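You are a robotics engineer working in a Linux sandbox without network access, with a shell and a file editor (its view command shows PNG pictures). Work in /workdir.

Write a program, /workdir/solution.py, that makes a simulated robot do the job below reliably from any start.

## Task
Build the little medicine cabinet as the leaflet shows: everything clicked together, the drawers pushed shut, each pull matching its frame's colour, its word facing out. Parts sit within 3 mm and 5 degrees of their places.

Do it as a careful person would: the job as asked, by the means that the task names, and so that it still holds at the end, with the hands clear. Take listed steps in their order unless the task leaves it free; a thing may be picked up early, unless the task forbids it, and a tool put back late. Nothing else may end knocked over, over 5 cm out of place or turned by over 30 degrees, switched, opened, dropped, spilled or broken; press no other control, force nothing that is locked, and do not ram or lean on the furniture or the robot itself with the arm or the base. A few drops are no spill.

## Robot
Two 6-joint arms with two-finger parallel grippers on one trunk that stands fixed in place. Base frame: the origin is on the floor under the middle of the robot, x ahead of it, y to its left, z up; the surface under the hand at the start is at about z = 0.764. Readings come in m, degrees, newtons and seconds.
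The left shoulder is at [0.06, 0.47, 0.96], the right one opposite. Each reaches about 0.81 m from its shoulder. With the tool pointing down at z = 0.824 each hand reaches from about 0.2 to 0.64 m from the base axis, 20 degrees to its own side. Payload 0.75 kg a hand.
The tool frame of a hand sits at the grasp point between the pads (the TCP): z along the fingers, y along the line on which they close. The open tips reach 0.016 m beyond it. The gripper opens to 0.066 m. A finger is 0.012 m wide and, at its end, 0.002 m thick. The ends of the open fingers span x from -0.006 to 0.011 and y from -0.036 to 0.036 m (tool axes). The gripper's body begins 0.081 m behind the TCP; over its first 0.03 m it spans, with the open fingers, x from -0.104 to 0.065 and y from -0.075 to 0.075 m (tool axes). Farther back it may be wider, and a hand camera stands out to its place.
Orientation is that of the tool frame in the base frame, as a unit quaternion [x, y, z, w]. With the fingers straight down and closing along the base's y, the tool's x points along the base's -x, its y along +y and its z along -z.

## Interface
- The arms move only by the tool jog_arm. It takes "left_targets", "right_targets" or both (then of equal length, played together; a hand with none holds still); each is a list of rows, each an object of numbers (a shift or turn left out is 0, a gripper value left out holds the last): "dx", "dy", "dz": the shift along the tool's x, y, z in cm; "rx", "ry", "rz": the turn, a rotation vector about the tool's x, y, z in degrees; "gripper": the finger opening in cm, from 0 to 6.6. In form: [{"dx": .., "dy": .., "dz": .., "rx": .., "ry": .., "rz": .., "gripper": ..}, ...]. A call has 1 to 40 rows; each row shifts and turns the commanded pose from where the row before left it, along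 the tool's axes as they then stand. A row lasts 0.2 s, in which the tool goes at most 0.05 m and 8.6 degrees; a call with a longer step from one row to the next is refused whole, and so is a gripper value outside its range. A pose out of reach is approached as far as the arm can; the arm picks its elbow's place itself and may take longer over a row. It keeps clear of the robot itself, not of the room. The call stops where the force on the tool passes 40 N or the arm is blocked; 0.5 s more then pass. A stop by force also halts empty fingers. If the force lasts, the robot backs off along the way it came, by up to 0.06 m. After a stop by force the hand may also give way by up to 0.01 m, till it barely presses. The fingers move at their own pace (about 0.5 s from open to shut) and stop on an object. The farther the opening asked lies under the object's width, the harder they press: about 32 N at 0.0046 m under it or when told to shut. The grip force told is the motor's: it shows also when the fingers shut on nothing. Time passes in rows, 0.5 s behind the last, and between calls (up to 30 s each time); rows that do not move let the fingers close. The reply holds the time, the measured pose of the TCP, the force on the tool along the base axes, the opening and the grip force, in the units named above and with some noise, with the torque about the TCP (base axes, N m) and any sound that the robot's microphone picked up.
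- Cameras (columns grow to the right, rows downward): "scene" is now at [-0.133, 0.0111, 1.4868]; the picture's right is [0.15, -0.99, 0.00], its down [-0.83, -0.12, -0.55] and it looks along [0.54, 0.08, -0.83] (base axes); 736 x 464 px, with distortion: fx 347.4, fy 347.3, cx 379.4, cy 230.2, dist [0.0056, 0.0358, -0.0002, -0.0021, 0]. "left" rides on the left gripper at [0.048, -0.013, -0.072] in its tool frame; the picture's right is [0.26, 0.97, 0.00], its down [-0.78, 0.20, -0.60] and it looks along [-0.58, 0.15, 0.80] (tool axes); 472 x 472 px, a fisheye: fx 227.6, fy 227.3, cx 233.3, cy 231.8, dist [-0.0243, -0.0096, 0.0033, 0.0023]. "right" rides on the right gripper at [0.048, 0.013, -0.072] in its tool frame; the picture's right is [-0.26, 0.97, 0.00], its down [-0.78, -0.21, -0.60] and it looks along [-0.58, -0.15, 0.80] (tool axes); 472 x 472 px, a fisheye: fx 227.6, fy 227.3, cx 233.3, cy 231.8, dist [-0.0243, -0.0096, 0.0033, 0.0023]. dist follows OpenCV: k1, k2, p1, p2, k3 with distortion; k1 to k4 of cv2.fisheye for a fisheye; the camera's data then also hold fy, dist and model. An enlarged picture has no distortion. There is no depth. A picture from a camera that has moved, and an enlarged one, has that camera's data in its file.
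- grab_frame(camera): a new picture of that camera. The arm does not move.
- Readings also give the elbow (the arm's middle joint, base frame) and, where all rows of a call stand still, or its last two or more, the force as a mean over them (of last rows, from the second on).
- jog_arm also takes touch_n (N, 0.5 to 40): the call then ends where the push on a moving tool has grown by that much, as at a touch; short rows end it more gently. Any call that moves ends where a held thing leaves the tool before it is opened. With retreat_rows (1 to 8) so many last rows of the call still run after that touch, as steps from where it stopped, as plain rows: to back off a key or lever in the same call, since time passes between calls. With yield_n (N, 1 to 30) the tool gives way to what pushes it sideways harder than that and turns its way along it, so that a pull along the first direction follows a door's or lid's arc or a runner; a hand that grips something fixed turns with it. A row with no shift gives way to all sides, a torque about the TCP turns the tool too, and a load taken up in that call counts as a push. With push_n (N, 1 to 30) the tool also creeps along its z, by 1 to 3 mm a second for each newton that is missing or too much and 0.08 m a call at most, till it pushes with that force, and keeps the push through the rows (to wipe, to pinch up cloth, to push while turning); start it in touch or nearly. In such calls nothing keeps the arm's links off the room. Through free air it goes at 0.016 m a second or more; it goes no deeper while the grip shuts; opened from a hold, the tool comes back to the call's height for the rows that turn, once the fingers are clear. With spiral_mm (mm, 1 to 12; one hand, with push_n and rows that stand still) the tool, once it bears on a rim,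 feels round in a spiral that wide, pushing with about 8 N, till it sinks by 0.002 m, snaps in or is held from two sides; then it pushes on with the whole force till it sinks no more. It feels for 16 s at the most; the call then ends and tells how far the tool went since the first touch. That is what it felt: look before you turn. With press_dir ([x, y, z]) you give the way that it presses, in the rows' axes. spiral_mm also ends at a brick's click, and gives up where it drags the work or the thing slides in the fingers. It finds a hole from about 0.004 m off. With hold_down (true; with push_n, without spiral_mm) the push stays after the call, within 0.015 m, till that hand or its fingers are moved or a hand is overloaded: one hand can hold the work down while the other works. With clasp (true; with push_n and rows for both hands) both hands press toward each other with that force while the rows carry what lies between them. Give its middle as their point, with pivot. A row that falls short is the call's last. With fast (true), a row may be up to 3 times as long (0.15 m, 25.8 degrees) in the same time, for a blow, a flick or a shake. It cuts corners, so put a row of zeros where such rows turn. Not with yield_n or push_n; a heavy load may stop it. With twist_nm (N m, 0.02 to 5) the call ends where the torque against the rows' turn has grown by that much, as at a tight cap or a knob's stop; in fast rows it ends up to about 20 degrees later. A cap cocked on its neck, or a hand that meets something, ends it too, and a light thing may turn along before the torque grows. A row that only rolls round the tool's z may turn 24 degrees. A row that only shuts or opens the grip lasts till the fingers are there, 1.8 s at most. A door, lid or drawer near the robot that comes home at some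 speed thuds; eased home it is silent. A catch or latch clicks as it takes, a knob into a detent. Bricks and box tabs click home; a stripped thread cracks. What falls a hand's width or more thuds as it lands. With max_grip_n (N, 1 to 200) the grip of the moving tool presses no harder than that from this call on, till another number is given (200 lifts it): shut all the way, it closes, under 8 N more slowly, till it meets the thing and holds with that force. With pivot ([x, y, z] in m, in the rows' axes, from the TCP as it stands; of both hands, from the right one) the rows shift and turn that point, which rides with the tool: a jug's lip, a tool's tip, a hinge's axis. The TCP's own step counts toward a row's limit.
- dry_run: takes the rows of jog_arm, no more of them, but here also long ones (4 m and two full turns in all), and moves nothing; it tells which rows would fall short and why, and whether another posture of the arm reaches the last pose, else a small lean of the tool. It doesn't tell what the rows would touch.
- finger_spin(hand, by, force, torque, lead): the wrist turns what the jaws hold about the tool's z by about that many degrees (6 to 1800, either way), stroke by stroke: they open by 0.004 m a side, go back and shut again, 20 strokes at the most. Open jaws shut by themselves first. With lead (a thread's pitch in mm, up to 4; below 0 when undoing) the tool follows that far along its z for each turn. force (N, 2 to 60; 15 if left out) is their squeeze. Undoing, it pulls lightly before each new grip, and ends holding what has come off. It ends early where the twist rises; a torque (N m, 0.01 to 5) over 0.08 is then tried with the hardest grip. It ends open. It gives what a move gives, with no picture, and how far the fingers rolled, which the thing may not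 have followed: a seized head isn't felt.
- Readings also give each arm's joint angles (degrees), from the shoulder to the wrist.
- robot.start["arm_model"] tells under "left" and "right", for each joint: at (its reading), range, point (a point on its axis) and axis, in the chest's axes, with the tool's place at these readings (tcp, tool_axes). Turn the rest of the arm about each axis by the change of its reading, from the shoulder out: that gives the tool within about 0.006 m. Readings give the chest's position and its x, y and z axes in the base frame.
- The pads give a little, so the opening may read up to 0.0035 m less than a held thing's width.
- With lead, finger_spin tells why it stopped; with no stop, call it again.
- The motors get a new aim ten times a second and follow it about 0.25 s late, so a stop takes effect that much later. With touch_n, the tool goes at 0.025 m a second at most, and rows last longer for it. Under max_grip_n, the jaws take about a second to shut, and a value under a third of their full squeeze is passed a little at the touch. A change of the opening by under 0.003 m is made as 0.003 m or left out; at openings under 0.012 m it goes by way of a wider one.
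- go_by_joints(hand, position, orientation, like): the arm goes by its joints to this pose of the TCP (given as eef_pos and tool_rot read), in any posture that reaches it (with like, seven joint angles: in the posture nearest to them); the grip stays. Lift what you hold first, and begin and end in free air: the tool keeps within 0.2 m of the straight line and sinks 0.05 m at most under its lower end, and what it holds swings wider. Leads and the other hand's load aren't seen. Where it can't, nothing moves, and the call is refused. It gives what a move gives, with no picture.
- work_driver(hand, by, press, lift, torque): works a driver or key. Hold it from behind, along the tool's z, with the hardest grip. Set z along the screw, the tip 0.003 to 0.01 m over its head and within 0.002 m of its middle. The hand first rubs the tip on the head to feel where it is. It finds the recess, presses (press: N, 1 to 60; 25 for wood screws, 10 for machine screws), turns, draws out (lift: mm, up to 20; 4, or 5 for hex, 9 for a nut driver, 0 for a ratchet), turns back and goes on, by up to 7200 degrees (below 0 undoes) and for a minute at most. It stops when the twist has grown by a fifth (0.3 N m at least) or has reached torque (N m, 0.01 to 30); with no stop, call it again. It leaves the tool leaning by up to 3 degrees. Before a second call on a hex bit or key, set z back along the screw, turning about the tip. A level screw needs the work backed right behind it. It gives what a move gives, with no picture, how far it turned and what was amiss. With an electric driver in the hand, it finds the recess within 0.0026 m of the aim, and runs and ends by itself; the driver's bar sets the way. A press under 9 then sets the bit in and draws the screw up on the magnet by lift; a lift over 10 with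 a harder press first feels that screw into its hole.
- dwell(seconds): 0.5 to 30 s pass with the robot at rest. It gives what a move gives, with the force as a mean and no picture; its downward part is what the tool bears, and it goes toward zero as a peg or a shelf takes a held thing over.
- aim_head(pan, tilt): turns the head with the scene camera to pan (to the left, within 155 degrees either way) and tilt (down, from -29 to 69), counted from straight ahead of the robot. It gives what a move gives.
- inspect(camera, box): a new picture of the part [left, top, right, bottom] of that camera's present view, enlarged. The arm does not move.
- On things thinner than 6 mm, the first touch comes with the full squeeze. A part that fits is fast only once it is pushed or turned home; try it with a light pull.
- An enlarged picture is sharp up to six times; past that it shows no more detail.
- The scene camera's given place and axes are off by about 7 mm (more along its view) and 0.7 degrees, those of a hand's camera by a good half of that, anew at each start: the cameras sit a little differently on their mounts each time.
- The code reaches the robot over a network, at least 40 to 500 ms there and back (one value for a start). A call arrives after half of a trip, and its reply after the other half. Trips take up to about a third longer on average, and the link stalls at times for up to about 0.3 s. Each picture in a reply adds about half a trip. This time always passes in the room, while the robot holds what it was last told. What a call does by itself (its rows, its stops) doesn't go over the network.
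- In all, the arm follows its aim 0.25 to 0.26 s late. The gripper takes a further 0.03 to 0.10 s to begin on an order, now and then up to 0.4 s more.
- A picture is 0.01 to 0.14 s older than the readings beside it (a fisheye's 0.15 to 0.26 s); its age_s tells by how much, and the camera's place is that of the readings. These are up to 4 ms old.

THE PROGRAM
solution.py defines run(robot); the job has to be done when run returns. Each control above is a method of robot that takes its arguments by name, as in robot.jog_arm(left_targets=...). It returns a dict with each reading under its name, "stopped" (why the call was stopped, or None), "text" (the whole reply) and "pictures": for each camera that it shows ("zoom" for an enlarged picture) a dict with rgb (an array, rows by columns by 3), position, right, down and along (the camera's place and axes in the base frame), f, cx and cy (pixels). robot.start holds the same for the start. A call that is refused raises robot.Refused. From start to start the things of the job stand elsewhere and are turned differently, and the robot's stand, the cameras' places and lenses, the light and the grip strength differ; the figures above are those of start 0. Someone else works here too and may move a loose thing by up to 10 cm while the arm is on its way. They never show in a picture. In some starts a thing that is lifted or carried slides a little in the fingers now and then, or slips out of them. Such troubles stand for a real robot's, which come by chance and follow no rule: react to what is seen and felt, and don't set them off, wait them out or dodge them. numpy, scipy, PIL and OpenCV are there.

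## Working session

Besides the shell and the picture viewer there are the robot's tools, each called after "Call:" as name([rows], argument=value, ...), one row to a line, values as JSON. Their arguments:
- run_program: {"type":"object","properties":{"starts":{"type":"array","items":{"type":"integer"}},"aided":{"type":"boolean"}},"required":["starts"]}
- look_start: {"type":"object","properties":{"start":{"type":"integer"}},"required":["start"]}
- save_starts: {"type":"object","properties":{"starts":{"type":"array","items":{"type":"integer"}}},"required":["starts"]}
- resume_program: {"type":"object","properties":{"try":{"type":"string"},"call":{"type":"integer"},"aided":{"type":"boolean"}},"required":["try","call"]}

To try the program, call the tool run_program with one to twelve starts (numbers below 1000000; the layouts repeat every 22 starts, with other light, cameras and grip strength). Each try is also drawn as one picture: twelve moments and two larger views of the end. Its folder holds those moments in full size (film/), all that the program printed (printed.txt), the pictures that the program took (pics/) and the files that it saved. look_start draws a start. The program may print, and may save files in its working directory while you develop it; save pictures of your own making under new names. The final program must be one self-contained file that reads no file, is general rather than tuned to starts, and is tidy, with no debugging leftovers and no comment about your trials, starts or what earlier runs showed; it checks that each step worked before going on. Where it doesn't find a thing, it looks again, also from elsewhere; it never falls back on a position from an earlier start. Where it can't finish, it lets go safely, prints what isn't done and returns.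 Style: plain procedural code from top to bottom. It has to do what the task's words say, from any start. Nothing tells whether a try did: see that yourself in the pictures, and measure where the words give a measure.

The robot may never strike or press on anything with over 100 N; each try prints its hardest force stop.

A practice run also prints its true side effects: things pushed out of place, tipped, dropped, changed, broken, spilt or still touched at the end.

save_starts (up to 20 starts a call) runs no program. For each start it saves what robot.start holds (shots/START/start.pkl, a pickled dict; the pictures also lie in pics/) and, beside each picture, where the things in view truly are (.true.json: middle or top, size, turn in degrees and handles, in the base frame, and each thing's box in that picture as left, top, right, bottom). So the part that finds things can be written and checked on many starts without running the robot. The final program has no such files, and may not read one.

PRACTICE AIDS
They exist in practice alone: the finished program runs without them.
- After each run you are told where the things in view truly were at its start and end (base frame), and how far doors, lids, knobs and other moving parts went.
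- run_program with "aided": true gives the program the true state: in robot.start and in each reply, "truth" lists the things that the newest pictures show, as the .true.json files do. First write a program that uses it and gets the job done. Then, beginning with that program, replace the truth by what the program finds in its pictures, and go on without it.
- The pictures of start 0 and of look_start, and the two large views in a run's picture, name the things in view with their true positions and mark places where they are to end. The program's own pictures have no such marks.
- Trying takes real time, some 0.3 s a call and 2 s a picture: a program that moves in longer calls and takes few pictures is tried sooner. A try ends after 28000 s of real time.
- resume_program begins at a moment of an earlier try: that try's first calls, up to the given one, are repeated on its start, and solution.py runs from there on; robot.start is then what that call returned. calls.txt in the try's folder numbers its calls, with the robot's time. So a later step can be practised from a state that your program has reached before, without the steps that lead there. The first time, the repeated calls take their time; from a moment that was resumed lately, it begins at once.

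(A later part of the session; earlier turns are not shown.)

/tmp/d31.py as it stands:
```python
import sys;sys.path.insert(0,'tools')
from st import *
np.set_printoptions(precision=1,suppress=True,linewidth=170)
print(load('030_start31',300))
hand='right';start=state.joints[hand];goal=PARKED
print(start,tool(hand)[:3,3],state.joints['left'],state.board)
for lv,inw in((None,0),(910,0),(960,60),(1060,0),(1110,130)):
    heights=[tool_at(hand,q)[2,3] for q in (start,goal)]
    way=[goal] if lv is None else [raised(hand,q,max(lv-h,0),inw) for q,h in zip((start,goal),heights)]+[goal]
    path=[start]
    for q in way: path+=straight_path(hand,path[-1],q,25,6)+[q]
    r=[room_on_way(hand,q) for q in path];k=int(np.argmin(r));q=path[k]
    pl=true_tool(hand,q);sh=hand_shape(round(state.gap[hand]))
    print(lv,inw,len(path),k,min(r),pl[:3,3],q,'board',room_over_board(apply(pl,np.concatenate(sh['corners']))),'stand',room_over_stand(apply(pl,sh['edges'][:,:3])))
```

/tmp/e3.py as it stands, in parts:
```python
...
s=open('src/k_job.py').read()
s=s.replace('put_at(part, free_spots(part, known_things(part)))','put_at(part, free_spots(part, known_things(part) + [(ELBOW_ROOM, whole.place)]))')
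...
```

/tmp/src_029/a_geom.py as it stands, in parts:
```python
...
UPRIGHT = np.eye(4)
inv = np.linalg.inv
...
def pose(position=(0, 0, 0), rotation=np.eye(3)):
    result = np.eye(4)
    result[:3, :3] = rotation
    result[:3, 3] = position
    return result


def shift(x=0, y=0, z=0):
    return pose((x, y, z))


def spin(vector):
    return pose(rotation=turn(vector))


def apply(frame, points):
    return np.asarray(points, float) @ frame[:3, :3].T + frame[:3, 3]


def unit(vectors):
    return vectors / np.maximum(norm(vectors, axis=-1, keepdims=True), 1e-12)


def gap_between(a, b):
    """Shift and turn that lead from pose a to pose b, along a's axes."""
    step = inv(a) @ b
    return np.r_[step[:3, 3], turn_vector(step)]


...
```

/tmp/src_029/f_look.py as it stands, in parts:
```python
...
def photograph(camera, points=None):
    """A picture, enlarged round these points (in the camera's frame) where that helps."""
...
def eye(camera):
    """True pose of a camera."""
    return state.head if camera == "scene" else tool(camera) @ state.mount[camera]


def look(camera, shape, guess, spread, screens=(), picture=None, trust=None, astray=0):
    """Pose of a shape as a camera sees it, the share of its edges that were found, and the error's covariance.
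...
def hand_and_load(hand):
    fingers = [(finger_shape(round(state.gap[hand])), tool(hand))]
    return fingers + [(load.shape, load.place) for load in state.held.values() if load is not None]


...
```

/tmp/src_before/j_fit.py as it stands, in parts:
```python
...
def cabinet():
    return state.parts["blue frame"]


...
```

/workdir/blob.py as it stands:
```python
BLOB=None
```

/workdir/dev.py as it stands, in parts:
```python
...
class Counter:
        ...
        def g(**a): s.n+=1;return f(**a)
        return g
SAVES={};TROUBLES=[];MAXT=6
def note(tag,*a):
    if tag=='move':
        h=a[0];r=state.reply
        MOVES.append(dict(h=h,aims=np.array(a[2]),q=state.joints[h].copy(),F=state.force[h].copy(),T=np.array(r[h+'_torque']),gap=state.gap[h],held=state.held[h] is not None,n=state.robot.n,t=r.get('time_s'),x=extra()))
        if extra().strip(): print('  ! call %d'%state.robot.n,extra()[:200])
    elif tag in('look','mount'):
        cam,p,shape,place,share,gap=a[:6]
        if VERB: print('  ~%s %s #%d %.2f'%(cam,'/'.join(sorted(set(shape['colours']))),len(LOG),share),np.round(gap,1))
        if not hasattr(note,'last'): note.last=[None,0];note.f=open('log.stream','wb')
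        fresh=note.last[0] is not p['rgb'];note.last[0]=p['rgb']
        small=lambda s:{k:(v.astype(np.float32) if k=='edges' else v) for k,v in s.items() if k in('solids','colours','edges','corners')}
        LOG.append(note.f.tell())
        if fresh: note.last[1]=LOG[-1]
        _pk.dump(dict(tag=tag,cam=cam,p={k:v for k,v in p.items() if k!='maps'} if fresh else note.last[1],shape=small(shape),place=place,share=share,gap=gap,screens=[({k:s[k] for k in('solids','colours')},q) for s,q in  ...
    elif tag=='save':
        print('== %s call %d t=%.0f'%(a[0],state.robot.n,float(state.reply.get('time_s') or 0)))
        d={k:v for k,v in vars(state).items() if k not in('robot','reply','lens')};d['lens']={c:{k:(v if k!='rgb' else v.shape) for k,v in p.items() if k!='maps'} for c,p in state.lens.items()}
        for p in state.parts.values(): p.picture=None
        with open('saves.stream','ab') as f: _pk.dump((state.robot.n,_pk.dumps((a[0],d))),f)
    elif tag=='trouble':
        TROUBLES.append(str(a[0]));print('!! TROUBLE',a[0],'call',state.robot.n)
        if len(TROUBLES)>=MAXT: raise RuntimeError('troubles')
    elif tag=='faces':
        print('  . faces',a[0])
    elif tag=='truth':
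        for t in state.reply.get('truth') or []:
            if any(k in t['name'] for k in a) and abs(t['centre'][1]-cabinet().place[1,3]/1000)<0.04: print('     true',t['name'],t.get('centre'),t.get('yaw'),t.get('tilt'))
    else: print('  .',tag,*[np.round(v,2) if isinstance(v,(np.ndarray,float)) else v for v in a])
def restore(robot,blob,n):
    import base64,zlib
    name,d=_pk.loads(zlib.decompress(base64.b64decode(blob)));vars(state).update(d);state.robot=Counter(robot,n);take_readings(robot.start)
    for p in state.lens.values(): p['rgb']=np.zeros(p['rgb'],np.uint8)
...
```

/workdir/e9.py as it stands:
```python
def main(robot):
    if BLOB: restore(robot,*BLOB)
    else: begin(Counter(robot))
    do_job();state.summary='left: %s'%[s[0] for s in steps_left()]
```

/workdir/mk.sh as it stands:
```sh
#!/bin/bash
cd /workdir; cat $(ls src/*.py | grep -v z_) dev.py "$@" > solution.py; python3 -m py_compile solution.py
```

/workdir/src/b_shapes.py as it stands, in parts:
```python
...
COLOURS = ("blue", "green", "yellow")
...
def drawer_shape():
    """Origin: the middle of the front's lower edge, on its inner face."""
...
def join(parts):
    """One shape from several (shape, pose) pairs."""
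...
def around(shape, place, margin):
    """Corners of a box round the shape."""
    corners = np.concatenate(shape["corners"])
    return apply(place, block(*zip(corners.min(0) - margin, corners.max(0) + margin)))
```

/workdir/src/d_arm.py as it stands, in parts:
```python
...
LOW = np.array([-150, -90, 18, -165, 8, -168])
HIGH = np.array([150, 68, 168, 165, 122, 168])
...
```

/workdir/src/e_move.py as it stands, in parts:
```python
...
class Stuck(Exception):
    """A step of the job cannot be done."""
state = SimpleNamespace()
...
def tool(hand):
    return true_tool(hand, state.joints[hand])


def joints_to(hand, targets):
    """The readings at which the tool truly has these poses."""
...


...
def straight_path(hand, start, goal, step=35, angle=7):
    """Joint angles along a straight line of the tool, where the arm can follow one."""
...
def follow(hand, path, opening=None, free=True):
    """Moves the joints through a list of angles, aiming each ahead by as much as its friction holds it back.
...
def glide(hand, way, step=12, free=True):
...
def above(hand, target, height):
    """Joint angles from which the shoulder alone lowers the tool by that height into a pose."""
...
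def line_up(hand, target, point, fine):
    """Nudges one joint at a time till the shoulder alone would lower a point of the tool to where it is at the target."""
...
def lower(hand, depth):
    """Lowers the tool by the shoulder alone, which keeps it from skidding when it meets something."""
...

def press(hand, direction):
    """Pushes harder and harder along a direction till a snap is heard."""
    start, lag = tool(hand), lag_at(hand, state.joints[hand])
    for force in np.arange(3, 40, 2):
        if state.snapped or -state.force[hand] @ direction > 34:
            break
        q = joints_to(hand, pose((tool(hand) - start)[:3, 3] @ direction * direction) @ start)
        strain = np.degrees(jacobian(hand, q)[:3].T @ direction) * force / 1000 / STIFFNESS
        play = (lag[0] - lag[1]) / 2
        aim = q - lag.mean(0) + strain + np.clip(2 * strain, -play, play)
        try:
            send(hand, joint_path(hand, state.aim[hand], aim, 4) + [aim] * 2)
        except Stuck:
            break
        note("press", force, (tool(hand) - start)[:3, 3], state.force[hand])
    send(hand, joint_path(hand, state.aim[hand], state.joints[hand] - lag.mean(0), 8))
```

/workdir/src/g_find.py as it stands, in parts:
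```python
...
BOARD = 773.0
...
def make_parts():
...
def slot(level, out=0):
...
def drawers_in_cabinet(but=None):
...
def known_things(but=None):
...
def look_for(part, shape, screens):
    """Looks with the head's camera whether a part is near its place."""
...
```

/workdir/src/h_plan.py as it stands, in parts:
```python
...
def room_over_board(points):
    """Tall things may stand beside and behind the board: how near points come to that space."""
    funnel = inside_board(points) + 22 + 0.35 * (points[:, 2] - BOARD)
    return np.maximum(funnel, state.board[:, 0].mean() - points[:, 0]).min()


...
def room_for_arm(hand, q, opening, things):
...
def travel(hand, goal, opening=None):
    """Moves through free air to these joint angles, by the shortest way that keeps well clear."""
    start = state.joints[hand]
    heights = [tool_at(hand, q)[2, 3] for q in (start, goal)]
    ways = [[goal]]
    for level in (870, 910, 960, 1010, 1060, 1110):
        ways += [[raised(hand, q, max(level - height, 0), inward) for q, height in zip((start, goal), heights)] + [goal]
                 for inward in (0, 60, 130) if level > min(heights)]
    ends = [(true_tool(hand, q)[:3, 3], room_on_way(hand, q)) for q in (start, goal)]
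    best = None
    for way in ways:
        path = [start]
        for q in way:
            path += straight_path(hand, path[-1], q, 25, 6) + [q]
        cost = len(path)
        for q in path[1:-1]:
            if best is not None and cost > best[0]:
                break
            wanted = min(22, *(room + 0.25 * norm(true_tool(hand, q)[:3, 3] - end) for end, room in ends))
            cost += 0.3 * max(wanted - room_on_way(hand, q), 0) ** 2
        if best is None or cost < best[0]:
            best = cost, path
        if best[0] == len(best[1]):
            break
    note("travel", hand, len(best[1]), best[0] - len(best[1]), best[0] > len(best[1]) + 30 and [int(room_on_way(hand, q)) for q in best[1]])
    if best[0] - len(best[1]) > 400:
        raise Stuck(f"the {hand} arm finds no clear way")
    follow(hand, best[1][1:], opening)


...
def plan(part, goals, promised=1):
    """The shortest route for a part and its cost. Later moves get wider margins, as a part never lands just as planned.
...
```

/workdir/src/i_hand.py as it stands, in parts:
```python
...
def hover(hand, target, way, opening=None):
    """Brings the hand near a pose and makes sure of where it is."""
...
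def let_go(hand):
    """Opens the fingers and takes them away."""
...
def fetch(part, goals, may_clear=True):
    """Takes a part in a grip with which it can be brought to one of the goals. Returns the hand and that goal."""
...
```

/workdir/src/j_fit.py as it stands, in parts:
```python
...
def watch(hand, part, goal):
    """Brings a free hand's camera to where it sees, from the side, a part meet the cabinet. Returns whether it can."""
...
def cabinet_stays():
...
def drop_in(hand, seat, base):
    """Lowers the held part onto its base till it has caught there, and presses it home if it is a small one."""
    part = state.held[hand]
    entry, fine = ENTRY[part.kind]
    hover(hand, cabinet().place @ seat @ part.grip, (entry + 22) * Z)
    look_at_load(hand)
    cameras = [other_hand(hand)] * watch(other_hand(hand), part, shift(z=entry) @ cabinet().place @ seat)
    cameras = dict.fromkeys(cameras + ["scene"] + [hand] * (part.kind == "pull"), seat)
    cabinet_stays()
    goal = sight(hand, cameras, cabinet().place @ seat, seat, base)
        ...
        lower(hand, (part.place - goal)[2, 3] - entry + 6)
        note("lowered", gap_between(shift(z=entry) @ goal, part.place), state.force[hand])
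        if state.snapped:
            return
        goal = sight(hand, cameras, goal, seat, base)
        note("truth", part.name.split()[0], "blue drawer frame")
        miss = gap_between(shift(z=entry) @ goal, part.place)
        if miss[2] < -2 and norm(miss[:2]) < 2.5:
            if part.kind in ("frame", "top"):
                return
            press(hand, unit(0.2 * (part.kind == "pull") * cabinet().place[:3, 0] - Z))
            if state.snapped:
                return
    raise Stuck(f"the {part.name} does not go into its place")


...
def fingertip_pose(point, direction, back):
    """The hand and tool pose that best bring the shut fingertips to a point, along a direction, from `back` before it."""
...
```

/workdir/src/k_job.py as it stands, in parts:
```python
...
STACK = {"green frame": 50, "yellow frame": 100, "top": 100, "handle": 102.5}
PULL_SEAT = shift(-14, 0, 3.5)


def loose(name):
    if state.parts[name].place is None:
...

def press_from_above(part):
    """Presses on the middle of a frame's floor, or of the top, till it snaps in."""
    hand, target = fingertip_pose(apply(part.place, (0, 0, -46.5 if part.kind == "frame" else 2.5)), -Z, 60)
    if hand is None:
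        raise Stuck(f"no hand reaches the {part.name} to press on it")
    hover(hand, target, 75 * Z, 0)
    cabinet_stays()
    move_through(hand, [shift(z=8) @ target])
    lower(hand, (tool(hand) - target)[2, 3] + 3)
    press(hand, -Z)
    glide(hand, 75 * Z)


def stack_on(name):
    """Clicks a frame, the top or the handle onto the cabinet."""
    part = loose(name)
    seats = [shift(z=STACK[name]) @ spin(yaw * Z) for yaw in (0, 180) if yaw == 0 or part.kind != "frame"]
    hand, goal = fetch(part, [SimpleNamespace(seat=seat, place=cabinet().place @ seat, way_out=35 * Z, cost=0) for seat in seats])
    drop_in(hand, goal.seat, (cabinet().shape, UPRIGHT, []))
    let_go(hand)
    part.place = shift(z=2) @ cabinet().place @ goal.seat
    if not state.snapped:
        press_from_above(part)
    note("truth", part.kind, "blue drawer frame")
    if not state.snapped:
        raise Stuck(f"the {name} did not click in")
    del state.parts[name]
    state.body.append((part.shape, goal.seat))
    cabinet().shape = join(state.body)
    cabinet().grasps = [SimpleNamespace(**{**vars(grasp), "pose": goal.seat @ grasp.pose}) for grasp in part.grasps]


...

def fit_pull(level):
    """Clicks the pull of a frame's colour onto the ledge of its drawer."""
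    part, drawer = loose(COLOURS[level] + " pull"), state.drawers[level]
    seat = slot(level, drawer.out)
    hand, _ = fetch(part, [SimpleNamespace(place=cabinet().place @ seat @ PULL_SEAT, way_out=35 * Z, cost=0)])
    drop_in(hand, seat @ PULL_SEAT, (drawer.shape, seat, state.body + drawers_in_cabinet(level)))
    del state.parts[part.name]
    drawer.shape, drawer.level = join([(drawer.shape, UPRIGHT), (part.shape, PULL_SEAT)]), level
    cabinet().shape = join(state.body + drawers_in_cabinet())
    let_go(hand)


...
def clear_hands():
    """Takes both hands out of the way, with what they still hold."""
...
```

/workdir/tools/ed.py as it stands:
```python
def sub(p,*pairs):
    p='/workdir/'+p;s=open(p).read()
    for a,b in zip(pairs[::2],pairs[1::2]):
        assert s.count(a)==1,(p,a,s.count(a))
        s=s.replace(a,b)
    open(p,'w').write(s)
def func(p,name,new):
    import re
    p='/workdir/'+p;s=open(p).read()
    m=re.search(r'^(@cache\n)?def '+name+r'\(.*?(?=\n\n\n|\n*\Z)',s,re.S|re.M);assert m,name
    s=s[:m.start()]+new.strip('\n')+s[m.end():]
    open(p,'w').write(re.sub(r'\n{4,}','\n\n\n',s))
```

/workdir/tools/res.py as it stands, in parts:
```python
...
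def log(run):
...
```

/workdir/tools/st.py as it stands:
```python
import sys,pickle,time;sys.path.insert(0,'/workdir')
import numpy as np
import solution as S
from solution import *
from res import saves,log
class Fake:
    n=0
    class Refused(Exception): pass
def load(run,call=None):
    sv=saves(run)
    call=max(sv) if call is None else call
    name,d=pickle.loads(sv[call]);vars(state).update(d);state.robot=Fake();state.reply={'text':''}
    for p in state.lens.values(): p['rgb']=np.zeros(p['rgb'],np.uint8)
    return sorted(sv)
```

```bash
cd /workdir; cp -r src /tmp/src_030; python3 - <<'E'
import sys;sys.path.insert(0,'tools')
from ed import *
sub('src/h_plan.py','''    return np.maximum(funnel, state.board[:, 0].mean() - points[:, 0]).min()''','''    return np.max([funnel, state.board[:, 0].mean() - points[:, 0], points[:, 2] - BOARD - 260], axis=0).min()''',
'''for level in (870, 910, 960, 1010, 1060, 1110):''','''for level in (870, 910, 960, 1010, 1060, 1110, 1160):''',
'''for inward in (0, 60, 130) if level''','''for inward in (0, 60, 130, 200) if level''')
sub('src/e_move.py','''def press(hand, direction):
    """Pushes harder and harder along a direction till a snap is heard."""''','''def press(hand, direction, most=39):
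    """Pushes harder and harder along a direction till a snap is heard."""''','for force in np.arange(3, 40, 2):','for force in range(3, most + 1, 2):')
sub('src/j_fit.py','''    """Lowers the held part onto its base till it has caught there, and presses it home if it is a small one."""''','''    """Lowers the held part onto its base till it has caught there."""''',
'''            if part.kind in ("frame", "top"):
                return
            press(hand, unit(0.2 * (part.kind == "pull") * cabinet().place[:3, 0] - Z))
            if state.snapped:
                return
''','''            return
''')
func('src/k_job.py','press_from_above','''
def way_to_press(part):
    """A pull is pressed a little towards the cabinet, which keeps its drawer shut."""
    return unit(0.2 * (part.kind == "pull") * cabinet().place[:3, 0] - Z)


def press_from_above(part):
    """Presses with the fingertips on a part that stands on its seat, till it snaps in."""
    spot, back = PRESSED_AT[part.kind]
    hand, target = fingertip_pose(apply(part.place, spot), -Z, back)
    if hand is None:
        raise Stuck(f"no hand reaches the {part.name} to press on it")
    hover(hand, target, (back + 15) * Z, 0)
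    cabinet_stays()
    small = part.kind in ("handle", "pull")
    if small:
        place, share, _ = look(hand, part.shape, part.place, (4, 2), known_things(part) + hand_and_load(hand), None, (10, 2), 12)
        target = pose((place - part.place)[:3, 3] * (share > 0.6)) @ target
    follow(hand, straight_path(hand, state.joints[hand], above(hand, target, 7), 8))
    if small:
        line_up(hand, target, shift(z=16), 1)
    lower(hand, (tool(hand) - target)[2, 3] + 3)
    note("touched", (tool(hand) - target)[:3, 3], state.force[hand])
    press(hand, way_to_press(part))
    glide(hand, 12 * Z, 1.5, free=False)
    glide(hand, back * Z)


def click_on(part, seats, base):
    """Brings a part onto one of its seats on the cabinet and presses it home. Returns that seat.

    A hard push on a pull rocks the cabinet and cants the pull in the grip, so that is left to the fingertips.
    """
    hand, goal = fetch(part, [SimpleNamespace(seat=seat, place=cabinet().place @ seat, way_out=35 * Z, cost=0) for seat in seats])
    drop_in(hand, goal.seat, base)
    if part.kind in ("handle", "pull"):
        press(hand, way_to_press(part), 9 if part.kind == "pull" else 25)
    let_go(hand)
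    for _ in range(3):
        part.place = shift(z=1.5) @ cabinet().place @ goal.seat
        if not state.snapped:
            press_from_above(part)
    note("truth", part.kind, "blue drawer frame")
    if not state.snapped:
        clear_hands()
        cabinet_stays()
        seen = look_for(part, part.shape, known_things(part))
        if not seen or np.abs(gap_between(cabinet().place @ goal.seat, part.place)).max() > 4:
            raise Stuck(f"the {part.name} did not click in")
        print(f"the {part.name} is pressed home, but no click was heard")
    del state.parts[part.name]
    return goal.seat
''')
func('src/k_job.py','stack_on','''
def stack_on(name):
    """Clicks a frame, the top or the handle onto the cabinet."""
    part = loose(name)
    seats = [shift(z=STACK[name]) @ spin(yaw * Z) for yaw in (0, 180) if yaw == 0 or part.kind != "frame"]
    seat = click_on(part, seats, (cabinet().shape, UPRIGHT, []))
    state.body.append((part.shape, seat))
    cabinet().shape = join(state.body)
    cabinet().grasps = [SimpleNamespace(**{**vars(grasp), "pose": seat @ grasp.pose}) for grasp in part.grasps]
''')
func('src/k_job.py','fit_pull','''
def fit_pull(level):
    """Clicks the pull of a frame's colour onto the ledge of its drawer."""
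    part, drawer = loose(COLOURS[level] + " pull"), state.drawers[level]
    seat = slot(level, drawer.out)
    click_on(part, [seat @ PULL_SEAT], (drawer.shape, seat, state.body + drawers_in_cabinet(level)))
    drawer.shape, drawer.level = join([(drawer.shape, UPRIGHT), (part.shape, PULL_SEAT)]), level
    cabinet().shape = join(state.body + drawers_in_cabinet())
''')
sub('src/k_job.py','''PULL_SEAT = shift(-14, 0, 3.5)
''','''PULL_SEAT = shift(-14, 0, 3.5)
# Where the fingertips press on a part, and from how far above they come.
PRESSED_AT = {"frame": ((0, 0, -46.5), 60), "top": ((0, 0, 2.5), 30), "handle": ((0, 0, 41.4), 20), "pull": ((-1.5, 0, 21.2), 20)}
''')
E
grep -n "== set down\|== refreshed\|. step" runs/030_start25/log.txt | tail -6;  grep -n "== set down\|== refreshed\|. step" runs/030_start34/log.txt | sed -n 12,20p; grep -n "== set down\|== refreshed\|. step" runs/030_start27/log.txt | sed -n 18,28p; python3 /tmp/d31.py >/dev/null; python3 tools/res.py 030_start25 358; ./mk.sh blob.py e9.py; python3 /tmp/d31.py | tail -5
```

```text
753:== refreshed call 312 t=0
754:  . step click the blue pull on
773:== set down call 330 t=0
799:== refreshed call 341 t=0
800:  . step click the blue pull on
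819:== set down call 358 t=0
650:== refreshed call 275 t=0
651:  . step push the drawer in the blue frame shut
674:== refreshed call 287 t=0
675:  . step click the blue pull on
692:== set down call 304 t=0
710:== set down call 322 t=0
818:== refreshed call 375 t=0
819:  . step push the drawer in the blue frame shut
843:== refreshed call 388 t=0
840:  . step put a drawer into the green frame
1011:== refreshed call 417 t=0
1012:  . step push the drawer in the green frame shut
1038:== refreshed call 430 t=0
1039:  . step click the green pull on
1057:== set down call 448 t=0
1181:== refreshed call 501 t=0
1182:  . step put a drawer into the yellow frame
1348:== refreshed call 548 t=0
1349:  . step push the drawer in the yellow frame shut
1376:== refreshed call 561 t=0
030_start25 358
None 0 22 8 -63.58261252736072 [ 360.5 -235.1  924.9] [26.4 16.6 98.6 23.1 77.2 33.2] board -63.58261252736072 stand 143.48080192377142
910 0 27 11 -30.959600338876243 [ 369.1 -208.6  967.8] [28.  18.2 88.4 25.3 86.  41.4] board -30.959600338876243 stand 151.24684399698344
960 60 30 12 -22.959385491419766 [ 334.5 -209.1  991.7] [29.4 13.9 91.2 27.4 90.5 44.6] board -22.959385491419766 stand 137.05181071576396
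1060 0 30 13 6.828778685162206 [ 370.8 -168.  1024.8] [29.7 22.1 74.  32.8 97.  58. ] board 6.828778685162206 stand 171.36295233590204
1110 130 37 0 19.60363136118395 [411.3 -77.1 823.8] [35.3 62.2 42.8 35.8 96.8 58.6] board 29.34953732730239 stand 189.8263942271198
```

```bash
cd /workdir; python3 - <<'E'
import sys;sys.path.insert(0,'tools')
from ed import *
sub('dev.py',"    elif tag=='faces':","""    elif tag=='step':
        print('  . step',a[0]);STEPS.append(a[0])
        if len(STEPS)>MAXS: raise SystemError('enough')
    elif tag=='faces':""","SAVES={};","STEPS=[];MAXS=99;SAVES={};")
E
echo "MAXS=1" > one.py; ./mk.sh blob.py e9.py one.py
```

```text
(no output)
```

Call:
resume_program(try="030_start25", call=358, aided=true)

```text
start 25: the program ran to its end; ended at 1070 s after 121 calls; force stops 2, the hardest at 40 N; side effects: none; picture: runs/031_start25/film.png
truly, at the start (base frame, m): blue drawer frame middle [0.445, 0.22, 0.801], turned -90.0 degrees; small drawer middle [0.34, 0.515, 0.794], turned -90.0 degrees; small drawer middle [0.34, 0.37, 0.794], turned -90.0 degrees; small drawer middle [0.34, 0.07, 0.794], turned -90.0 degrees; green drawer frame middle [0.505, 0.37, 0.8], turned -90.0 degrees; yellow drawer frame middle [0.505, 0.515, 0.8], turned -90.0 degrees; cabinet top middle [0.505, 0.07, 0.783], turned -90.0 degrees; carrying handle middle [0.54, -0.07, 0.794], turned -90.0 degrees; blue drawer pull middle [0.419, -0.043, 0.781], turned -48.0 degrees; green drawer pull middle [0.487, -0.108, 0.781], turned -54.0 degrees; yellow drawer pull middle [0.283, -0.094, 0.781], turned 108.0 degrees; medicine cabinet kit board middle [0.415, 0.22, 0.768], turned -90.0 degrees; medicine cabinet leaflet middle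 [0.703, 0.21, 0.897], turned -92.0 degrees
truly, at the end (base frame, m): blue drawer frame middle [0.467, 0.225, 0.801], turned -88.0 degrees; small drawer middle [0.341, 0.515, 0.794], turned -90.0 degrees; small drawer middle [0.341, 0.37, 0.794], turned -90.0 degrees; small drawer middle [0.446, 0.224, 0.803], turned -88.0 degrees; green drawer frame middle [0.467, 0.225, 0.852], turned -88.0 degrees; yellow drawer frame middle [0.467, 0.225, 0.902], turned -88.0 degrees; cabinet top middle [0.467, 0.225, 0.935], turned -88.0 degrees; carrying handle middle [0.467, 0.225, 0.954], turned -88.0 degrees; blue drawer pull middle [0.388, 0.222, 0.798], turned 92.0 degrees; green drawer pull middle [0.487, -0.108, 0.781], turned -54.0 degrees; yellow drawer pull middle [0.283, -0.094, 0.781], turned 108.0 degrees; yellow t-shirt middle [0.377, -0.427, 0.775], its own corners (two of the hem, then the upper outer ends) [[0.486, -0.4, 0.777], [0.485, -0.475, 0.772], [0.406, -0.494, 0.773], [0.406, -0.364, 0.775]], the middle of its top edge [0.488, -0.423, 0.773], 29% lying open; right tool box catch middle [0.638, -0.427, 0.896], turned to 0.0 degrees (shut 0.0, open 100.0); medicine cabinet kit board middle [0.415, 0.22, 0.768], turned -90.0 degrees
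truly, parts that move: right tool box catch turns from 0 (shut) to 100 (open) degrees: 0 at the start, 0 to 0 on the way, 0 at the end
n | line 1914, in do_job | line 1965, in note | SystemError: enough |  []
```

```bash
cd /workdir; n=$(grep -n "lowered" runs/031_start25/log.txt | tail -1 | cut -d: -f1); sed -n "$n,\$p" runs/031_start25/log.txt | grep -v "sight\|line up" | cut -c1-170 | head -120
```

```text
  . lowered [-1.22  0.86 -6.43  1.    0.85  0.96] [-0.5  0.2  2.6]
  ~left blue #43 1.03 [ 0.1  0.1 -0.6  0.1  0.4  1. ]
  ~right white #44 0.90 [-2.2 -2.8  0.8 -0.4 -0.3 -0.4]
  ~right blue #45 0.81 [-1.3 -8.2  2.4 -0.2  0.2 -2.8]
  ~scene white #46 0.00 [ 0. -0.  0. -0.  0. -0.]
  ~left white #47 0.95 [-1.7  0.7  2.1 -0.2  0.2 -0.2]
  ~left blue #48 1.04 [ 0.2 -0.  -0.4  0.1 -0.2  0.4]
  ~right white #49 0.85 [ 0.3  1.1 -0.5  0.1  0.   0.1]
  ~right blue #50 0.79 [-1.5 -2.1  2.3  2.2 -1.   3.6]
  ~scene white #51 0.00 [ 0. -0.  0. -0.  0. -0.]
  ~left white #52 0.91 [ 0.   0.  -0.3 -0.2 -0.1 -0.1]
  ~left blue #53 1.05 [ 0.2 -0.  -0.3  0.  -0.2  0.4]
  . relative [-0.27  0.45  1.49  1.27  1.71 -0.25] ['right', 'left']
     true blue drawer frame [0.446, 0.222, 0.801] -91.0 0
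     true blue drawer pull [0.373, 0.224, 0.799] 90.0 2
  . press 3 [-0.83  0.13 -1.31] [-0.3 -2.6  3.9]
  . press 5 [-1.2   0.23 -2.41] [-1.   1.5  9.5]
  . press 7 [-1.    0.05 -2.79] [-2.9 -0.2 14. ]
  . press 9 [-0.92 -0.05 -2.9 ] [-3.2  0.8 14.3]
  . at [0.47 0.14 0.46] [0.01 0.23 0.31]
  . fingertip left 2.04 [-56  20 124  63  43  54] [ 0.62  0.17 -0.77]
  . travel right 24 0.0 False
  . travel left 4 0.0 False
  ~left blue/green/red/white/yellow #54 0.78 [-5.1 -5.6  5.3 -0.4  0.4  0.1]
  . errors left [-0.49  0.52 -0.37  1.68 -1.18  0.16 -5.08 -1.   -0.35] shift [-0.43  0.62 -0.05  0.1   0.03  0.18]
  ~scene blue/green/red/white/yellow #55 0.92 [-0.   1.3  0.6  0.1  0.1  1.2]
  ~left blue #56 0.88 [-2.6 -1.4 -0.4 -0.6  1.   0.2]
  . touched [ 0.36 -1.19 -0.95] [-2.5  1.1  6.9]
  . press 3 [-0.99  0.12 -1.11] [-1.3  0.6  7.2]
  . press 5 [-2.36  0.17 -5.97] [-1.9 -1.2  5.4]
  . press 7 [-2.77  0.87 -7.91] [-2.9  0.3 13.5]
  . press 9 [-1.98  0.57 -8.11] [-4.   2.7 19.1]
  . press 11 [-1.58  0.58 -8.2 ] [-4.   1.6 24.6]
  . press 13 [-1.29  0.49 -8.2 ] [-4.5  0.5 27.5]
  ! call 429 stops so far: 1, the hardest at 40 N | stopped in row 3 (left hand): the force on the tool passed its limit at 40 N (the readings are from after the stop); t
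  ! call 430 stops so far: 1, the hardest at 40 N
  ! call 431 stops so far: 1, the hardest at 40 N
  . at [ 2.69 -1.68  3.14] [-0.49 -0.01 -0.67]
  ! call 432 stops so far: 1, the hardest at 40 N
  . at [ 1.36 -1.82  3.92] [-0.52  0.1  -0.22]
  . fingertip left 2.04 [-56  20 124  63  43  54] [ 0.62  0.17 -0.77]
  . travel left 3 0.0 False
  ! call 433 stops so far: 1, the hardest at 40 N
  ! call 434 stops so far: 1, the hardest at 40 N
  ~left blue/green/red/white/yellow #57 0.61 [-6.9  1.5  6.1 -0.1  0.7 -0.6]
  . errors left [-0.26  0.46 -0.42  1.6  -1.14  0.28 -7.11 -1.64 -1.31] shift [-0.84 -0.66 -0.17  0.13  0.   -0.19]
  ~scene blue/green/red/white/yellow #58 0.93 [ 4.5 -0.7  2.2  0.1  0.1  0.6]
  ~left blue #59 0.86 [-3.2 -3.6  1.7 -1.1  0.8 -0.4]
  ! call 438 stops so far: 1, the hardest at 40 N
  ! call 439 stops so far: 1, the hardest at 40 N
  ! call 440 stops so far: 1, the hardest at 40 N
  . touched [-0.6  -0.17 -0.89] [-1.4  1.4  2.8]
  ! call 441 stops so far: 1, the hardest at 40 N
  . press 3 [-1.65  0.46 -2.29] [ 0.1 -0.2  3.3]
  ! call 442 stops so far: 1, the hardest at 40 N
  . press 5 [-2.96  0.39 -5.02] [-1.4 -0.2  5.5]
  ! call 443 stops so far: 1, the hardest at 40 N
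  . press 7 [-4.66  1.52 -9.68] [-2.1  1.1  6.6]
  ! call 444 stops so far: 1, the hardest at 40 N
  . press 9 [ -3.53   1.31 -11.63] [-4.5  0.6 14.5]
  ! call 445 stops so far: 1, the hardest at 40 N
  . press 11 [ -2.28   0.9  -11.64] [-6.5  4.  22. ]
  ! call 446 stops so far: 1, the hardest at 40 N
  . press 13 [ -1.75   0.81 -11.62] [-6.   3.2 23.9]
  ! call 447 stops so far: 1, the hardest at 40 N
  . press 15 [ -1.18   0.61 -11.93] [-4.5  1.5 27.9]
  ! call 448 stops so far: 2, the hardest at 40 N | stopped in row 1 (left hand): the force on the tool passed its limit at 40 N (the readings are from after the stop); t
  ! call 449 stops so far: 2, the hardest at 40 N
  ! call 450 stops so far: 2, the hardest at 40 N
  . at [ 1.26 -2.16  4.86] [-0.73  0.1  -0.38]
  ! call 451 stops so far: 2, the hardest at 40 N
  . at [ 1.73 -1.7   4.62] [-0.55  0.31 -0.6 ]
  . fingertip left 2.04 [-56  20 123  63  43  55] [ 0.62  0.17 -0.77]
  . travel left 3 0.0 False
  ! call 452 stops so far: 2, the hardest at 40 N
  ! call 453 stops so far: 2, the hardest at 40 N
  ~left blue/green/red/white/yellow #60 0.56 [-10.2   0.2   9.8  -0.6   1.1  -1.1]
  . errors left [  0.17   0.71  -0.82   1.64  -0.99   0.65 -11.16  -4.07  -1.55] shift [-0.92  1.16 -0.77  0.29  0.14 -0.02]
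  ~scene blue/green/red/white/yellow #61 0.93 [11.1  1.7  0.6  0.1 -0.1  0.5]
  ~left blue #62 0.83 [ 5.8 -0.3 -1.7 -0.9 -0.4  1.9]
  ! call 457 stops so far: 2, the hardest at 40 N
  ! call 458 stops so far: 2, the hardest at 40 N
  ! call 459 stops so far: 2, the hardest at 40 N
  . touched [ 0.83 -1.92  0.74] [-2.8  2.7  6.4]
  ! call 460 stops so far: 2, the hardest at 40 N
  . press 3 [-1.06 -0.17 -1.09] [-1.8  1.1  5.3]
  ! call 461 stops so far: 2, the hardest at 40 N
  . press 5 [-1.18 -0.55 -1.59] [-1.4 -0.5  6.8]
  ! call 462 stops so far: 2, the hardest at 40 N
  . press 7 [-2.58  0.26 -5.16] [-2.1 -1.   5.2]
  ! call 463 stops so far: 2, the hardest at 40 N
  . press 9 [-2.69  0.68 -8.41] [-3.5 -1.3 11.7]
  ! call 464 stops so far: 2, the hardest at 40 N
  . press 11 [-1.93  0.28 -8.73] [-4.6  0.3 20.5]
  ! call 465 stops so far: 2, the hardest at 40 N
  . press 13 [-1.7   0.3  -8.71] [-3.7  2.4 20.9]
  ! call 466 stops so far: 2, the hardest at 40 N
  . press 15 [-1.41  0.2  -8.71] [-4.3  1.  23.1]
  ! call 467 stops so far: 2, the hardest at 40 N
  . press 17 [-1.19  0.12 -8.91] [-5.   1.7 26.5]
  ! call 468 stops so far: 2, the hardest at 40 N
  . press 19 [-0.86  0.15 -8.99] [-5.4  0.7 30.3]
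  ! call 469 stops so far: 2, the hardest at 40 N
  . press 21 [-0.78  0.24 -8.89] [-3.5  0.5 31.7]
  ! call 470 stops so far: 2, the hardest at 40 N
  . press 23 [-0.36  0.27 -8.98] [-4.7 -0.1 37. ]
  ! call 471 stops so far: 2, the hardest at 40 N
  ! call 472 stops so far: 2, the hardest at 40 N
  . at [ 2.36 -0.53  2.77] [-0.31  0.25 -0.24]
  ! call 473 stops so far: 2, the hardest at 40 N
  . at [ 1.41 -1.16  1.84] [-0.17  0.26 -0.24]
     true blue drawer frame [0.467, 0.225, 0.801] -88.0 0
     true blue drawer pull [0.388, 0.222, 0.798] 92.0 0
  . travel left 16 2.64 False
  ! call 474 stops so far: 2, the hardest at 40 N
  ~scene blue/green/red/white/yellow #63 0.91 [ 3.4  0.7  2.   0.2 -0.   1.2]
  ~scene blue #64 0.97 [10.8  0.7 -2.5  1.  -0.4  3.1]
the blue pull is pressed home, but no click was heard
  ~scene blue/green/red/white/yellow #65 0.90 [ 0.8  0.3  0.9  0.1  0.1 -0. ]
  ~scene blue/green/red/white/yellow #66 0.90 [-0.5 -0.3  1.6  0.   0.  -0. ]
```

```bash
cd /workdir; grep -n "== " runs/031_start25/log.txt; tail -8 runs/031_start25/log.txt | cut -c1-150; cat > e13.py <<'E'
def snapshot(tag,cam,part):
    p=photograph(cam,around(part.shape,inv(eye(cam))@part.place,30))
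    cv2.imwrite('x_%s.png'%tag,p['rgb'][...,::-1])
    print(tag,[(t['name'],t['centre'],t['tilt']) for t in state.reply['truth'] if 'blue' in t['name'] or abs(t['centre'][1]-0.22)<.03 and 'small' in t['name']])
def main(robot):
    restore(robot,*BLOB)
    d=state.drawers[0];d.shape=drawer_shape();cabinet().shape=join(state.body+drawers_in_cabinet())
    part=make_parts()['blue pull'];state.parts['blue pull']=part
    part.place=cabinet().place@slot(0,d.out)@PULL_SEAT@shift(z=1)
    hand,target=fingertip_pose(apply(part.place,(1,0,21.2)),-Z,20)
    hover(hand,target,35*Z,0)
    watch('right',part,part.place)
    snapshot('0','right',part)
    place,share,_=look(hand,part.shape,part.place,(4,2),known_things(part)+hand_and_load(hand),None,(10,2),12)
    target=pose((place-part.place)[:3,3])@target
    follow(hand,straight_path(hand,state.joints[hand],above(hand,target,7),8))
    line_up(hand,target,shift(z=16),1)
    snapshot('1','right',part)
    lower(hand,(tool(hand)-target)[2,3]+3)
    snapshot('2','right',part)
    state.snapped=False
    for k in range(6):
        lower(hand,4);print(k,(tool(hand)-target)[:3,3],state.force[hand],state.snapped)
        snapshot('%d'%(3+k),'right',part)
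        if state.force[hand][2]>25: break
    glide(hand,14*Z,1.5,free=False)
    snapshot('9','right',part)
E
```

```text
14:== refreshed call 363 t=0
236:== refreshed call 479 t=0
  . there white 0.82
  . there green 0.88
  . there yellow 0.9
  . lost []
== refreshed call 479 t=0
  . step put a drawer into the green frame
Traceback (most recent call last): | line 1980, in run | line 1987, in main | line 1914, in do_job | line 1965, in note | SystemError: enough | 
cpu 54.861631658 maxrss 208
```

```bash
cd /workdir; python3 tools/res.py 031_start25 479; ./mk.sh blob.py e13.py
```

```text
031_start25 479
```

Call:
resume_program(try="031_start25", call=479, aided=true)

```text
start 25: the program ran to its end; ended at 1129 s after 32 calls; force stops 1, the hardest at 52 N; side effects: none; picture: runs/032_start25/film.png
truly, at the start (base frame, m): blue drawer frame middle [0.445, 0.22, 0.801], turned -90.0 degrees; small drawer middle [0.34, 0.515, 0.794], turned -90.0 degrees; small drawer middle [0.34, 0.37, 0.794], turned -90.0 degrees; small drawer middle [0.34, 0.07, 0.794], turned -90.0 degrees; green drawer frame middle [0.505, 0.37, 0.8], turned -90.0 degrees; yellow drawer frame middle [0.505, 0.515, 0.8], turned -90.0 degrees; cabinet top middle [0.505, 0.07, 0.783], turned -90.0 degrees; carrying handle middle [0.54, -0.07, 0.794], turned -90.0 degrees; blue drawer pull middle [0.419, -0.043, 0.781], turned -48.0 degrees; green drawer pull middle [0.487, -0.108, 0.781], turned -54.0 degrees; yellow drawer pull middle [0.283, -0.094, 0.781], turned 108.0 degrees; medicine cabinet kit board middle [0.415, 0.22, 0.768], turned -90.0 degrees; medicine cabinet leaflet middle [0.703, 0.21, 0.897], turned -92.0 degrees
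truly, at the end (base frame, m): blue drawer frame middle [0.479, 0.223, 0.801], turned -87.0 degrees; small drawer middle [0.342, 0.513, 0.794], turned -90.0 degrees; small drawer middle [0.343, 0.368, 0.794], turned -90.0 degrees; small drawer middle [0.461, 0.223, 0.803], turned -87.0 degrees; green drawer frame middle [0.479, 0.223, 0.852], turned -87.0 degrees; yellow drawer frame middle [0.479, 0.223, 0.902], turned -87.0 degrees; cabinet top middle [0.479, 0.223, 0.935], turned -87.0 degrees; carrying handle middle [0.479, 0.223, 0.954], turned -87.0 degrees; blue drawer pull middle [0.403, 0.219, 0.798], turned 93.0 degrees; green drawer pull middle [0.49, -0.11, 0.781], turned -54.0 degrees; yellow drawer pull middle [0.286, -0.096, 0.781], turned 108.0 degrees; medicine cabinet kit board middle [0.418, 0.218, 0.768], turned -90.0 degrees; medicine cabinet leaflet middle [0.703, 0.21, 0.897], turned -92.0 degrees
truly, parts that move: right tool box catch turns from 0 (shut) to 100 (open) degrees: 0 at the start, 0 to 0 on the way, 0 at the end
 []
```

```bash
cd /workdir; grep -v "line up\|stops so far" runs/032_start25/log.txt | cut -c1-220 | tail -24; python3 tools/mont.py out/a.png 4 0.75 runs/032_start25/x_*.png
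```

```text
  . errors left [-0.07  0.8  -1.26  1.45 -0.68  0.41 -9.08 -0.65 -2.94] shift [ 2.29  0.91  1.43 -0.1   0.04 -0.32]
  . watch right 2.08 [312  64 808] [63 44 72  2 43  0]
  . travel right 26 0.0 False
  ~right blue/green/red/white/yellow #1 0.61 [11.5 21.  -6.9  0.4 -0.9 -2.4]
  . errors right [ 2.02  0.81 -0.32 -4.31 -0.41  4.53  2.59  1.82  5.05] shift [ 0.05  0.77 -0.   -0.04  0.24 -0.27]
0 [('blue drawer frame', [0.471, 0.22, 0.801], 0), ('small drawer', [0.456, 0.221, 0.803], 0), ('blue drawer pull', [0.398, 0.223, 0.798], 0)]
  ~left blue #2 0.84 [ 8.5  4.  12.5  1.1 -3.9 -1.2]
1 [('blue drawer frame', [0.471, 0.22, 0.801], 0), ('small drawer', [0.456, 0.221, 0.803], 0), ('blue drawer pull', [0.398, 0.223, 0.798], 0)]
2 [('blue drawer frame', [0.471, 0.22, 0.801], 0), ('small drawer', [0.455, 0.221, 0.805], 3), ('blue drawer pull', [0.398, 0.223, 0.797], 3)]
0 [ -6.35   4.88 -20.26] [-1.1 -0.3  7.1] False
3 [('blue drawer frame', [0.469, 0.22, 0.806], 7), ('small drawer', [0.453, 0.221, 0.809], 9), ('blue drawer pull', [0.397, 0.223, 0.793], 12)]
1 [ -7.37   4.26 -22.51] [-3.7  1.  12.3] False
4 [('blue drawer frame', [0.47, 0.22, 0.808], 8), ('small drawer', [0.453, 0.221, 0.809], 11), ('blue drawer pull', [0.397, 0.223, 0.793], 19)]
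2 [ -7.53   3.61 -23.24] [-3.2  1.9 14.8] False
5 [('blue drawer frame', [0.47, 0.22, 0.808], 9), ('small drawer', [0.453, 0.221, 0.81], 12), ('blue drawer pull', [0.397, 0.222, 0.792], 20)]
3 [ -7.93   2.71 -23.75] [-5.1  2.1 15. ] False
6 [('blue drawer frame', [0.471, 0.221, 0.809], 10), ('small drawer', [0.453, 0.221, 0.81], 13), ('blue drawer pull', [0.397, 0.222, 0.791], 20)]
4 [ -8.26   1.79 -24.67] [-4.5  3.3 16.4] False
7 [('blue drawer frame', [0.471, 0.221, 0.809], 11), ('small drawer', [0.453, 0.222, 0.81], 14), ('blue drawer pull', [0.397, 0.221, 0.791], 21)]
5 [ -8.39   0.17 -25.9 ] [-3.9  0.5 14.6] False
8 [('blue drawer frame', [0.472, 0.223, 0.81], 12), ('small drawer', [0.453, 0.222, 0.81], 15), ('blue drawer pull', [0.398, 0.22, 0.79], 22)]
  . at [-1.31  2.5  -4.77] [ 0.64 -0.16 -0.23]
9 [('blue drawer frame', [0.479, 0.223, 0.801], 0), ('small drawer', [0.461, 0.223, 0.803], 0), ('blue drawer pull', [0.403, 0.219, 0.798], 0)]
cpu 12.274513819 maxrss 193
```

View /workdir/out/a.png

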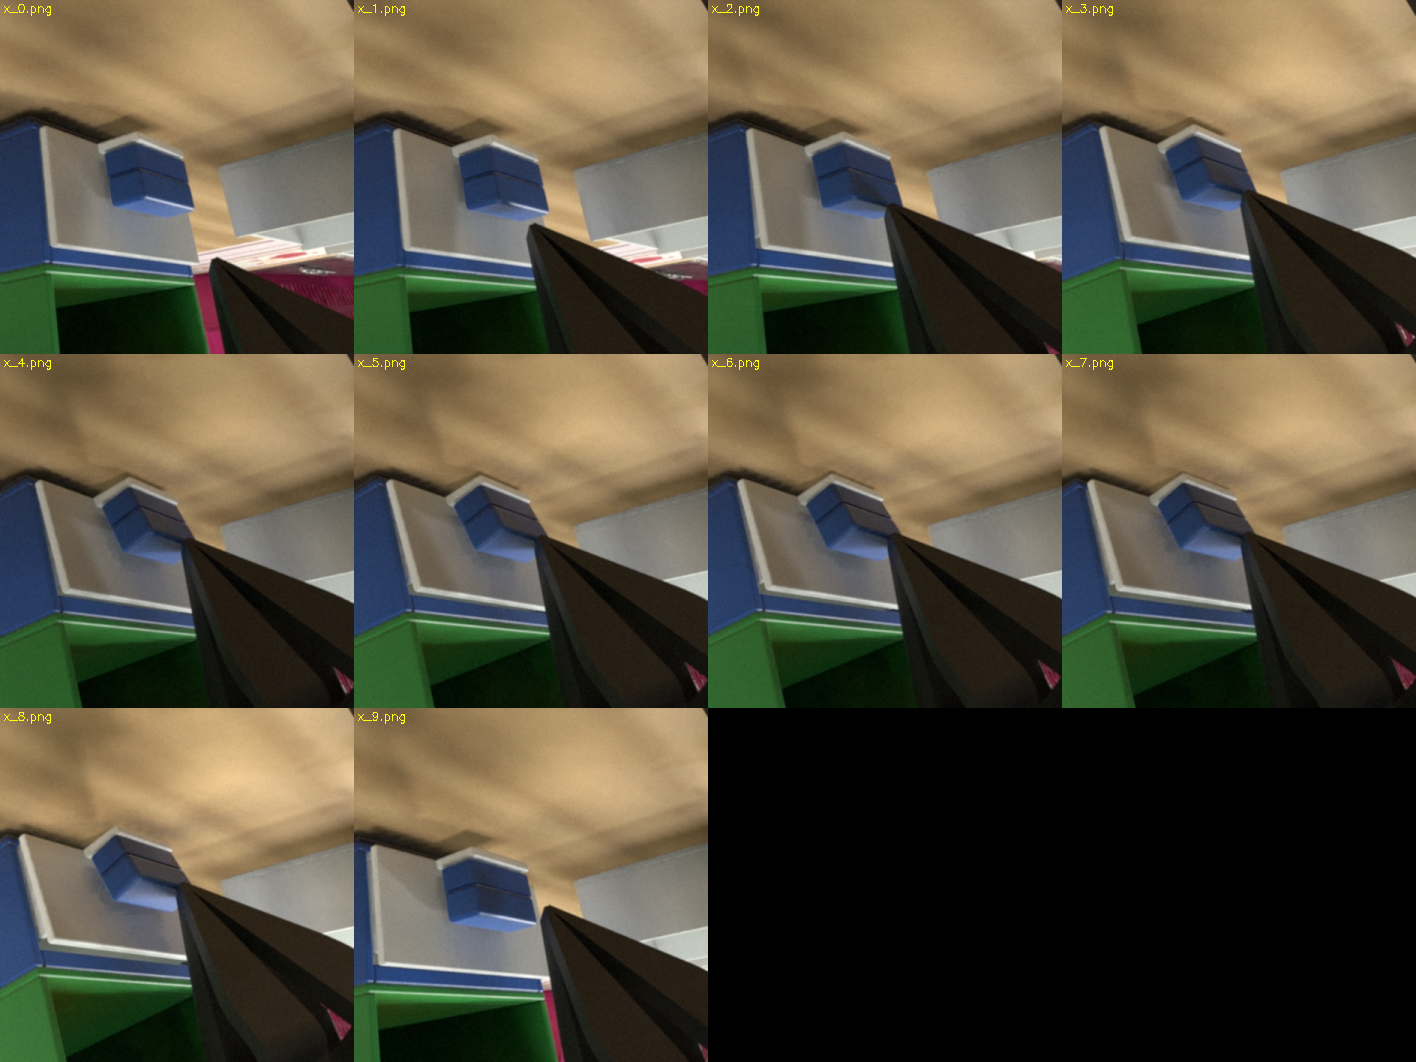

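```bash
cd /workdir; cat > /tmp/lean.py <<'E'
import sys,glob,re;sys.path.insert(0,'tools')
from st import *
np.set_printoptions(precision=0,suppress=True,linewidth=170)
for f in sorted(glob.glob('runs/030_start*')):
    L=open(f+'/log.txt').read().split('\n');call=None;hit=None
    for l in L:
        m=re.match(r'== .* call (\d+)',l)
        if m: call=int(m[1])
        if 'plan blue pull 1' in l: hit=call
    if hit is None: continue
    load(f[5:],hit);part=state.parts['blue pull']
    goal=SimpleNamespace(place=cabinet().place@slot(0,0)@PULL_SEAT,way_out=35*Z,cost=0)
    S.note=lambda *a:None
    c,route=plan(part,[goal]);hand,g,_=route[-1]
    out=[]
    for lean in (0,6,12,18):
        pl=shift(z=-lean/3)@goal.place@shift(z=10.6)@spin(-lean*Y)@shift(z=-10.6)
        q=joints_to(hand,pl@g.pose);oth=[(p.shape,p.place) for p in state.parts.values() if p is not part and p is not cabinet() and p.place is not None]
        out.append((int(room_for_arm(hand,q,42,oth)),int(np.minimum(q-LOW,HIGH-q).min())))
    t=goal.place@g.pose
    print(f[-7:],hand,'lean',int(np.degrees(np.arccos(-t[2,2]))),'cam up' if t[2,0]>0 else 'cam down',out,q)
E
python3 /tmp/lean.py; grep -n "def hand_shape" -A18 src/b_shapes.py
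```

```text
start23 left lean 35 cam up [(15, 22), (4, 26), (0, 32), (-11, 36)] [-63.  28. 131. 105.  47.  24.]
start25 left lean 35 cam up [(10, 19), (-1, 24), (-6, 30), (-11, 32)] [-58.  27. 135. 107.  46.  21.]
start26 left lean 35 cam up [(10, 29), (-1, 30), (-5, 34), (-11, 32)] [-66.  35. 113.  87.  47.  39.]
start27 left lean 35 cam up [(23, 19), (17, 24), (6, 30), (-11, 32)] [-58.  27. 136. 107.  46.  23.]
start28 left lean 35 cam up [(19, 18), (11, 22), (6, 29), (-11, 31)] [-58.  27. 136. 108.  45.  23.]
start30 left lean 35 cam up [(10, 29), (-1, 31), (-6, 35), (-11, 33)] [-68.  34. 115.  82.  48.  39.]
start31 left lean 35 cam up [(10, 20), (-2, 24), (-8, 30), (-11, 34)] [-61.  28. 133. 104.  46.  21.]
start32 left lean 35 cam up [(23, 30), (17, 32), (6, 35), (-11, 32)] [-69.  35. 113.  88.  49.  37.]
start34 left lean 35 cam up [(10, 20), (-1, 25), (-5, 31), (-11, 33)] [-57.  27. 135. 104.  47.  24.]
start35 left lean 35 cam up [(9, 21), (-3, 25), (-9, 31), (-11, 34)] [-65.  28. 133. 105.  47.  23.]
start36 left lean 35 cam up [(14, 30), (3, 32), (0, 35), (-11, 32)] [-68.  35. 113.  81.  49.  44.]
start37 left lean 35 cam up [(9, 28), (-3, 31), (-10, 34), (-11, 33)] [-69.  35. 114.  86.  47.  38.]
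103:def hand_shape(opening):
104-    """The fingers and, with a margin round them, the rail, wrist and cameras, in the tool's frame."""
105-    tip = block((-1, 9), (0, 2), [16]) + block((-14, 17), (0, 18), [-20])
106-    root = tip[4:] + block((-25, 25), (0, 31), [-55]) + block((-22, 22), (-10, 20), [-81])
107-    pieces = [[(x, side * (opening / 2 + y), z) for x, y, z in piece] for piece in (tip, root) for side in (-1, 1)]
108-    pieces += [block((-29, 29), (-80, 80), (-115, -76)),
109-               block((-36, 36), (-38, 38), (-225, -115)),
110-               block((-108, -29), (-28, 28), (-140, -89)),
111-               block((29, 67), (-28, 28), (-100, -64))]
112-    return make_shape("black", [(piece, 0) for piece in pieces], 7)
113-
114-
115-def join(parts):
116-    """One shape from several (shape, pose) pairs."""
117-    whole = {"solids": [], "colours": [], "edges": [], "corners": []}
118-    for shape, place in parts:
119-        whole["solids"] += [planes @ inv(place) for planes in shape["solids"]]
120-        whole["colours"] += shape["colours"]
121-        whole["corners"] += [apply(place, corners) for corners in shape["corners"]]
```

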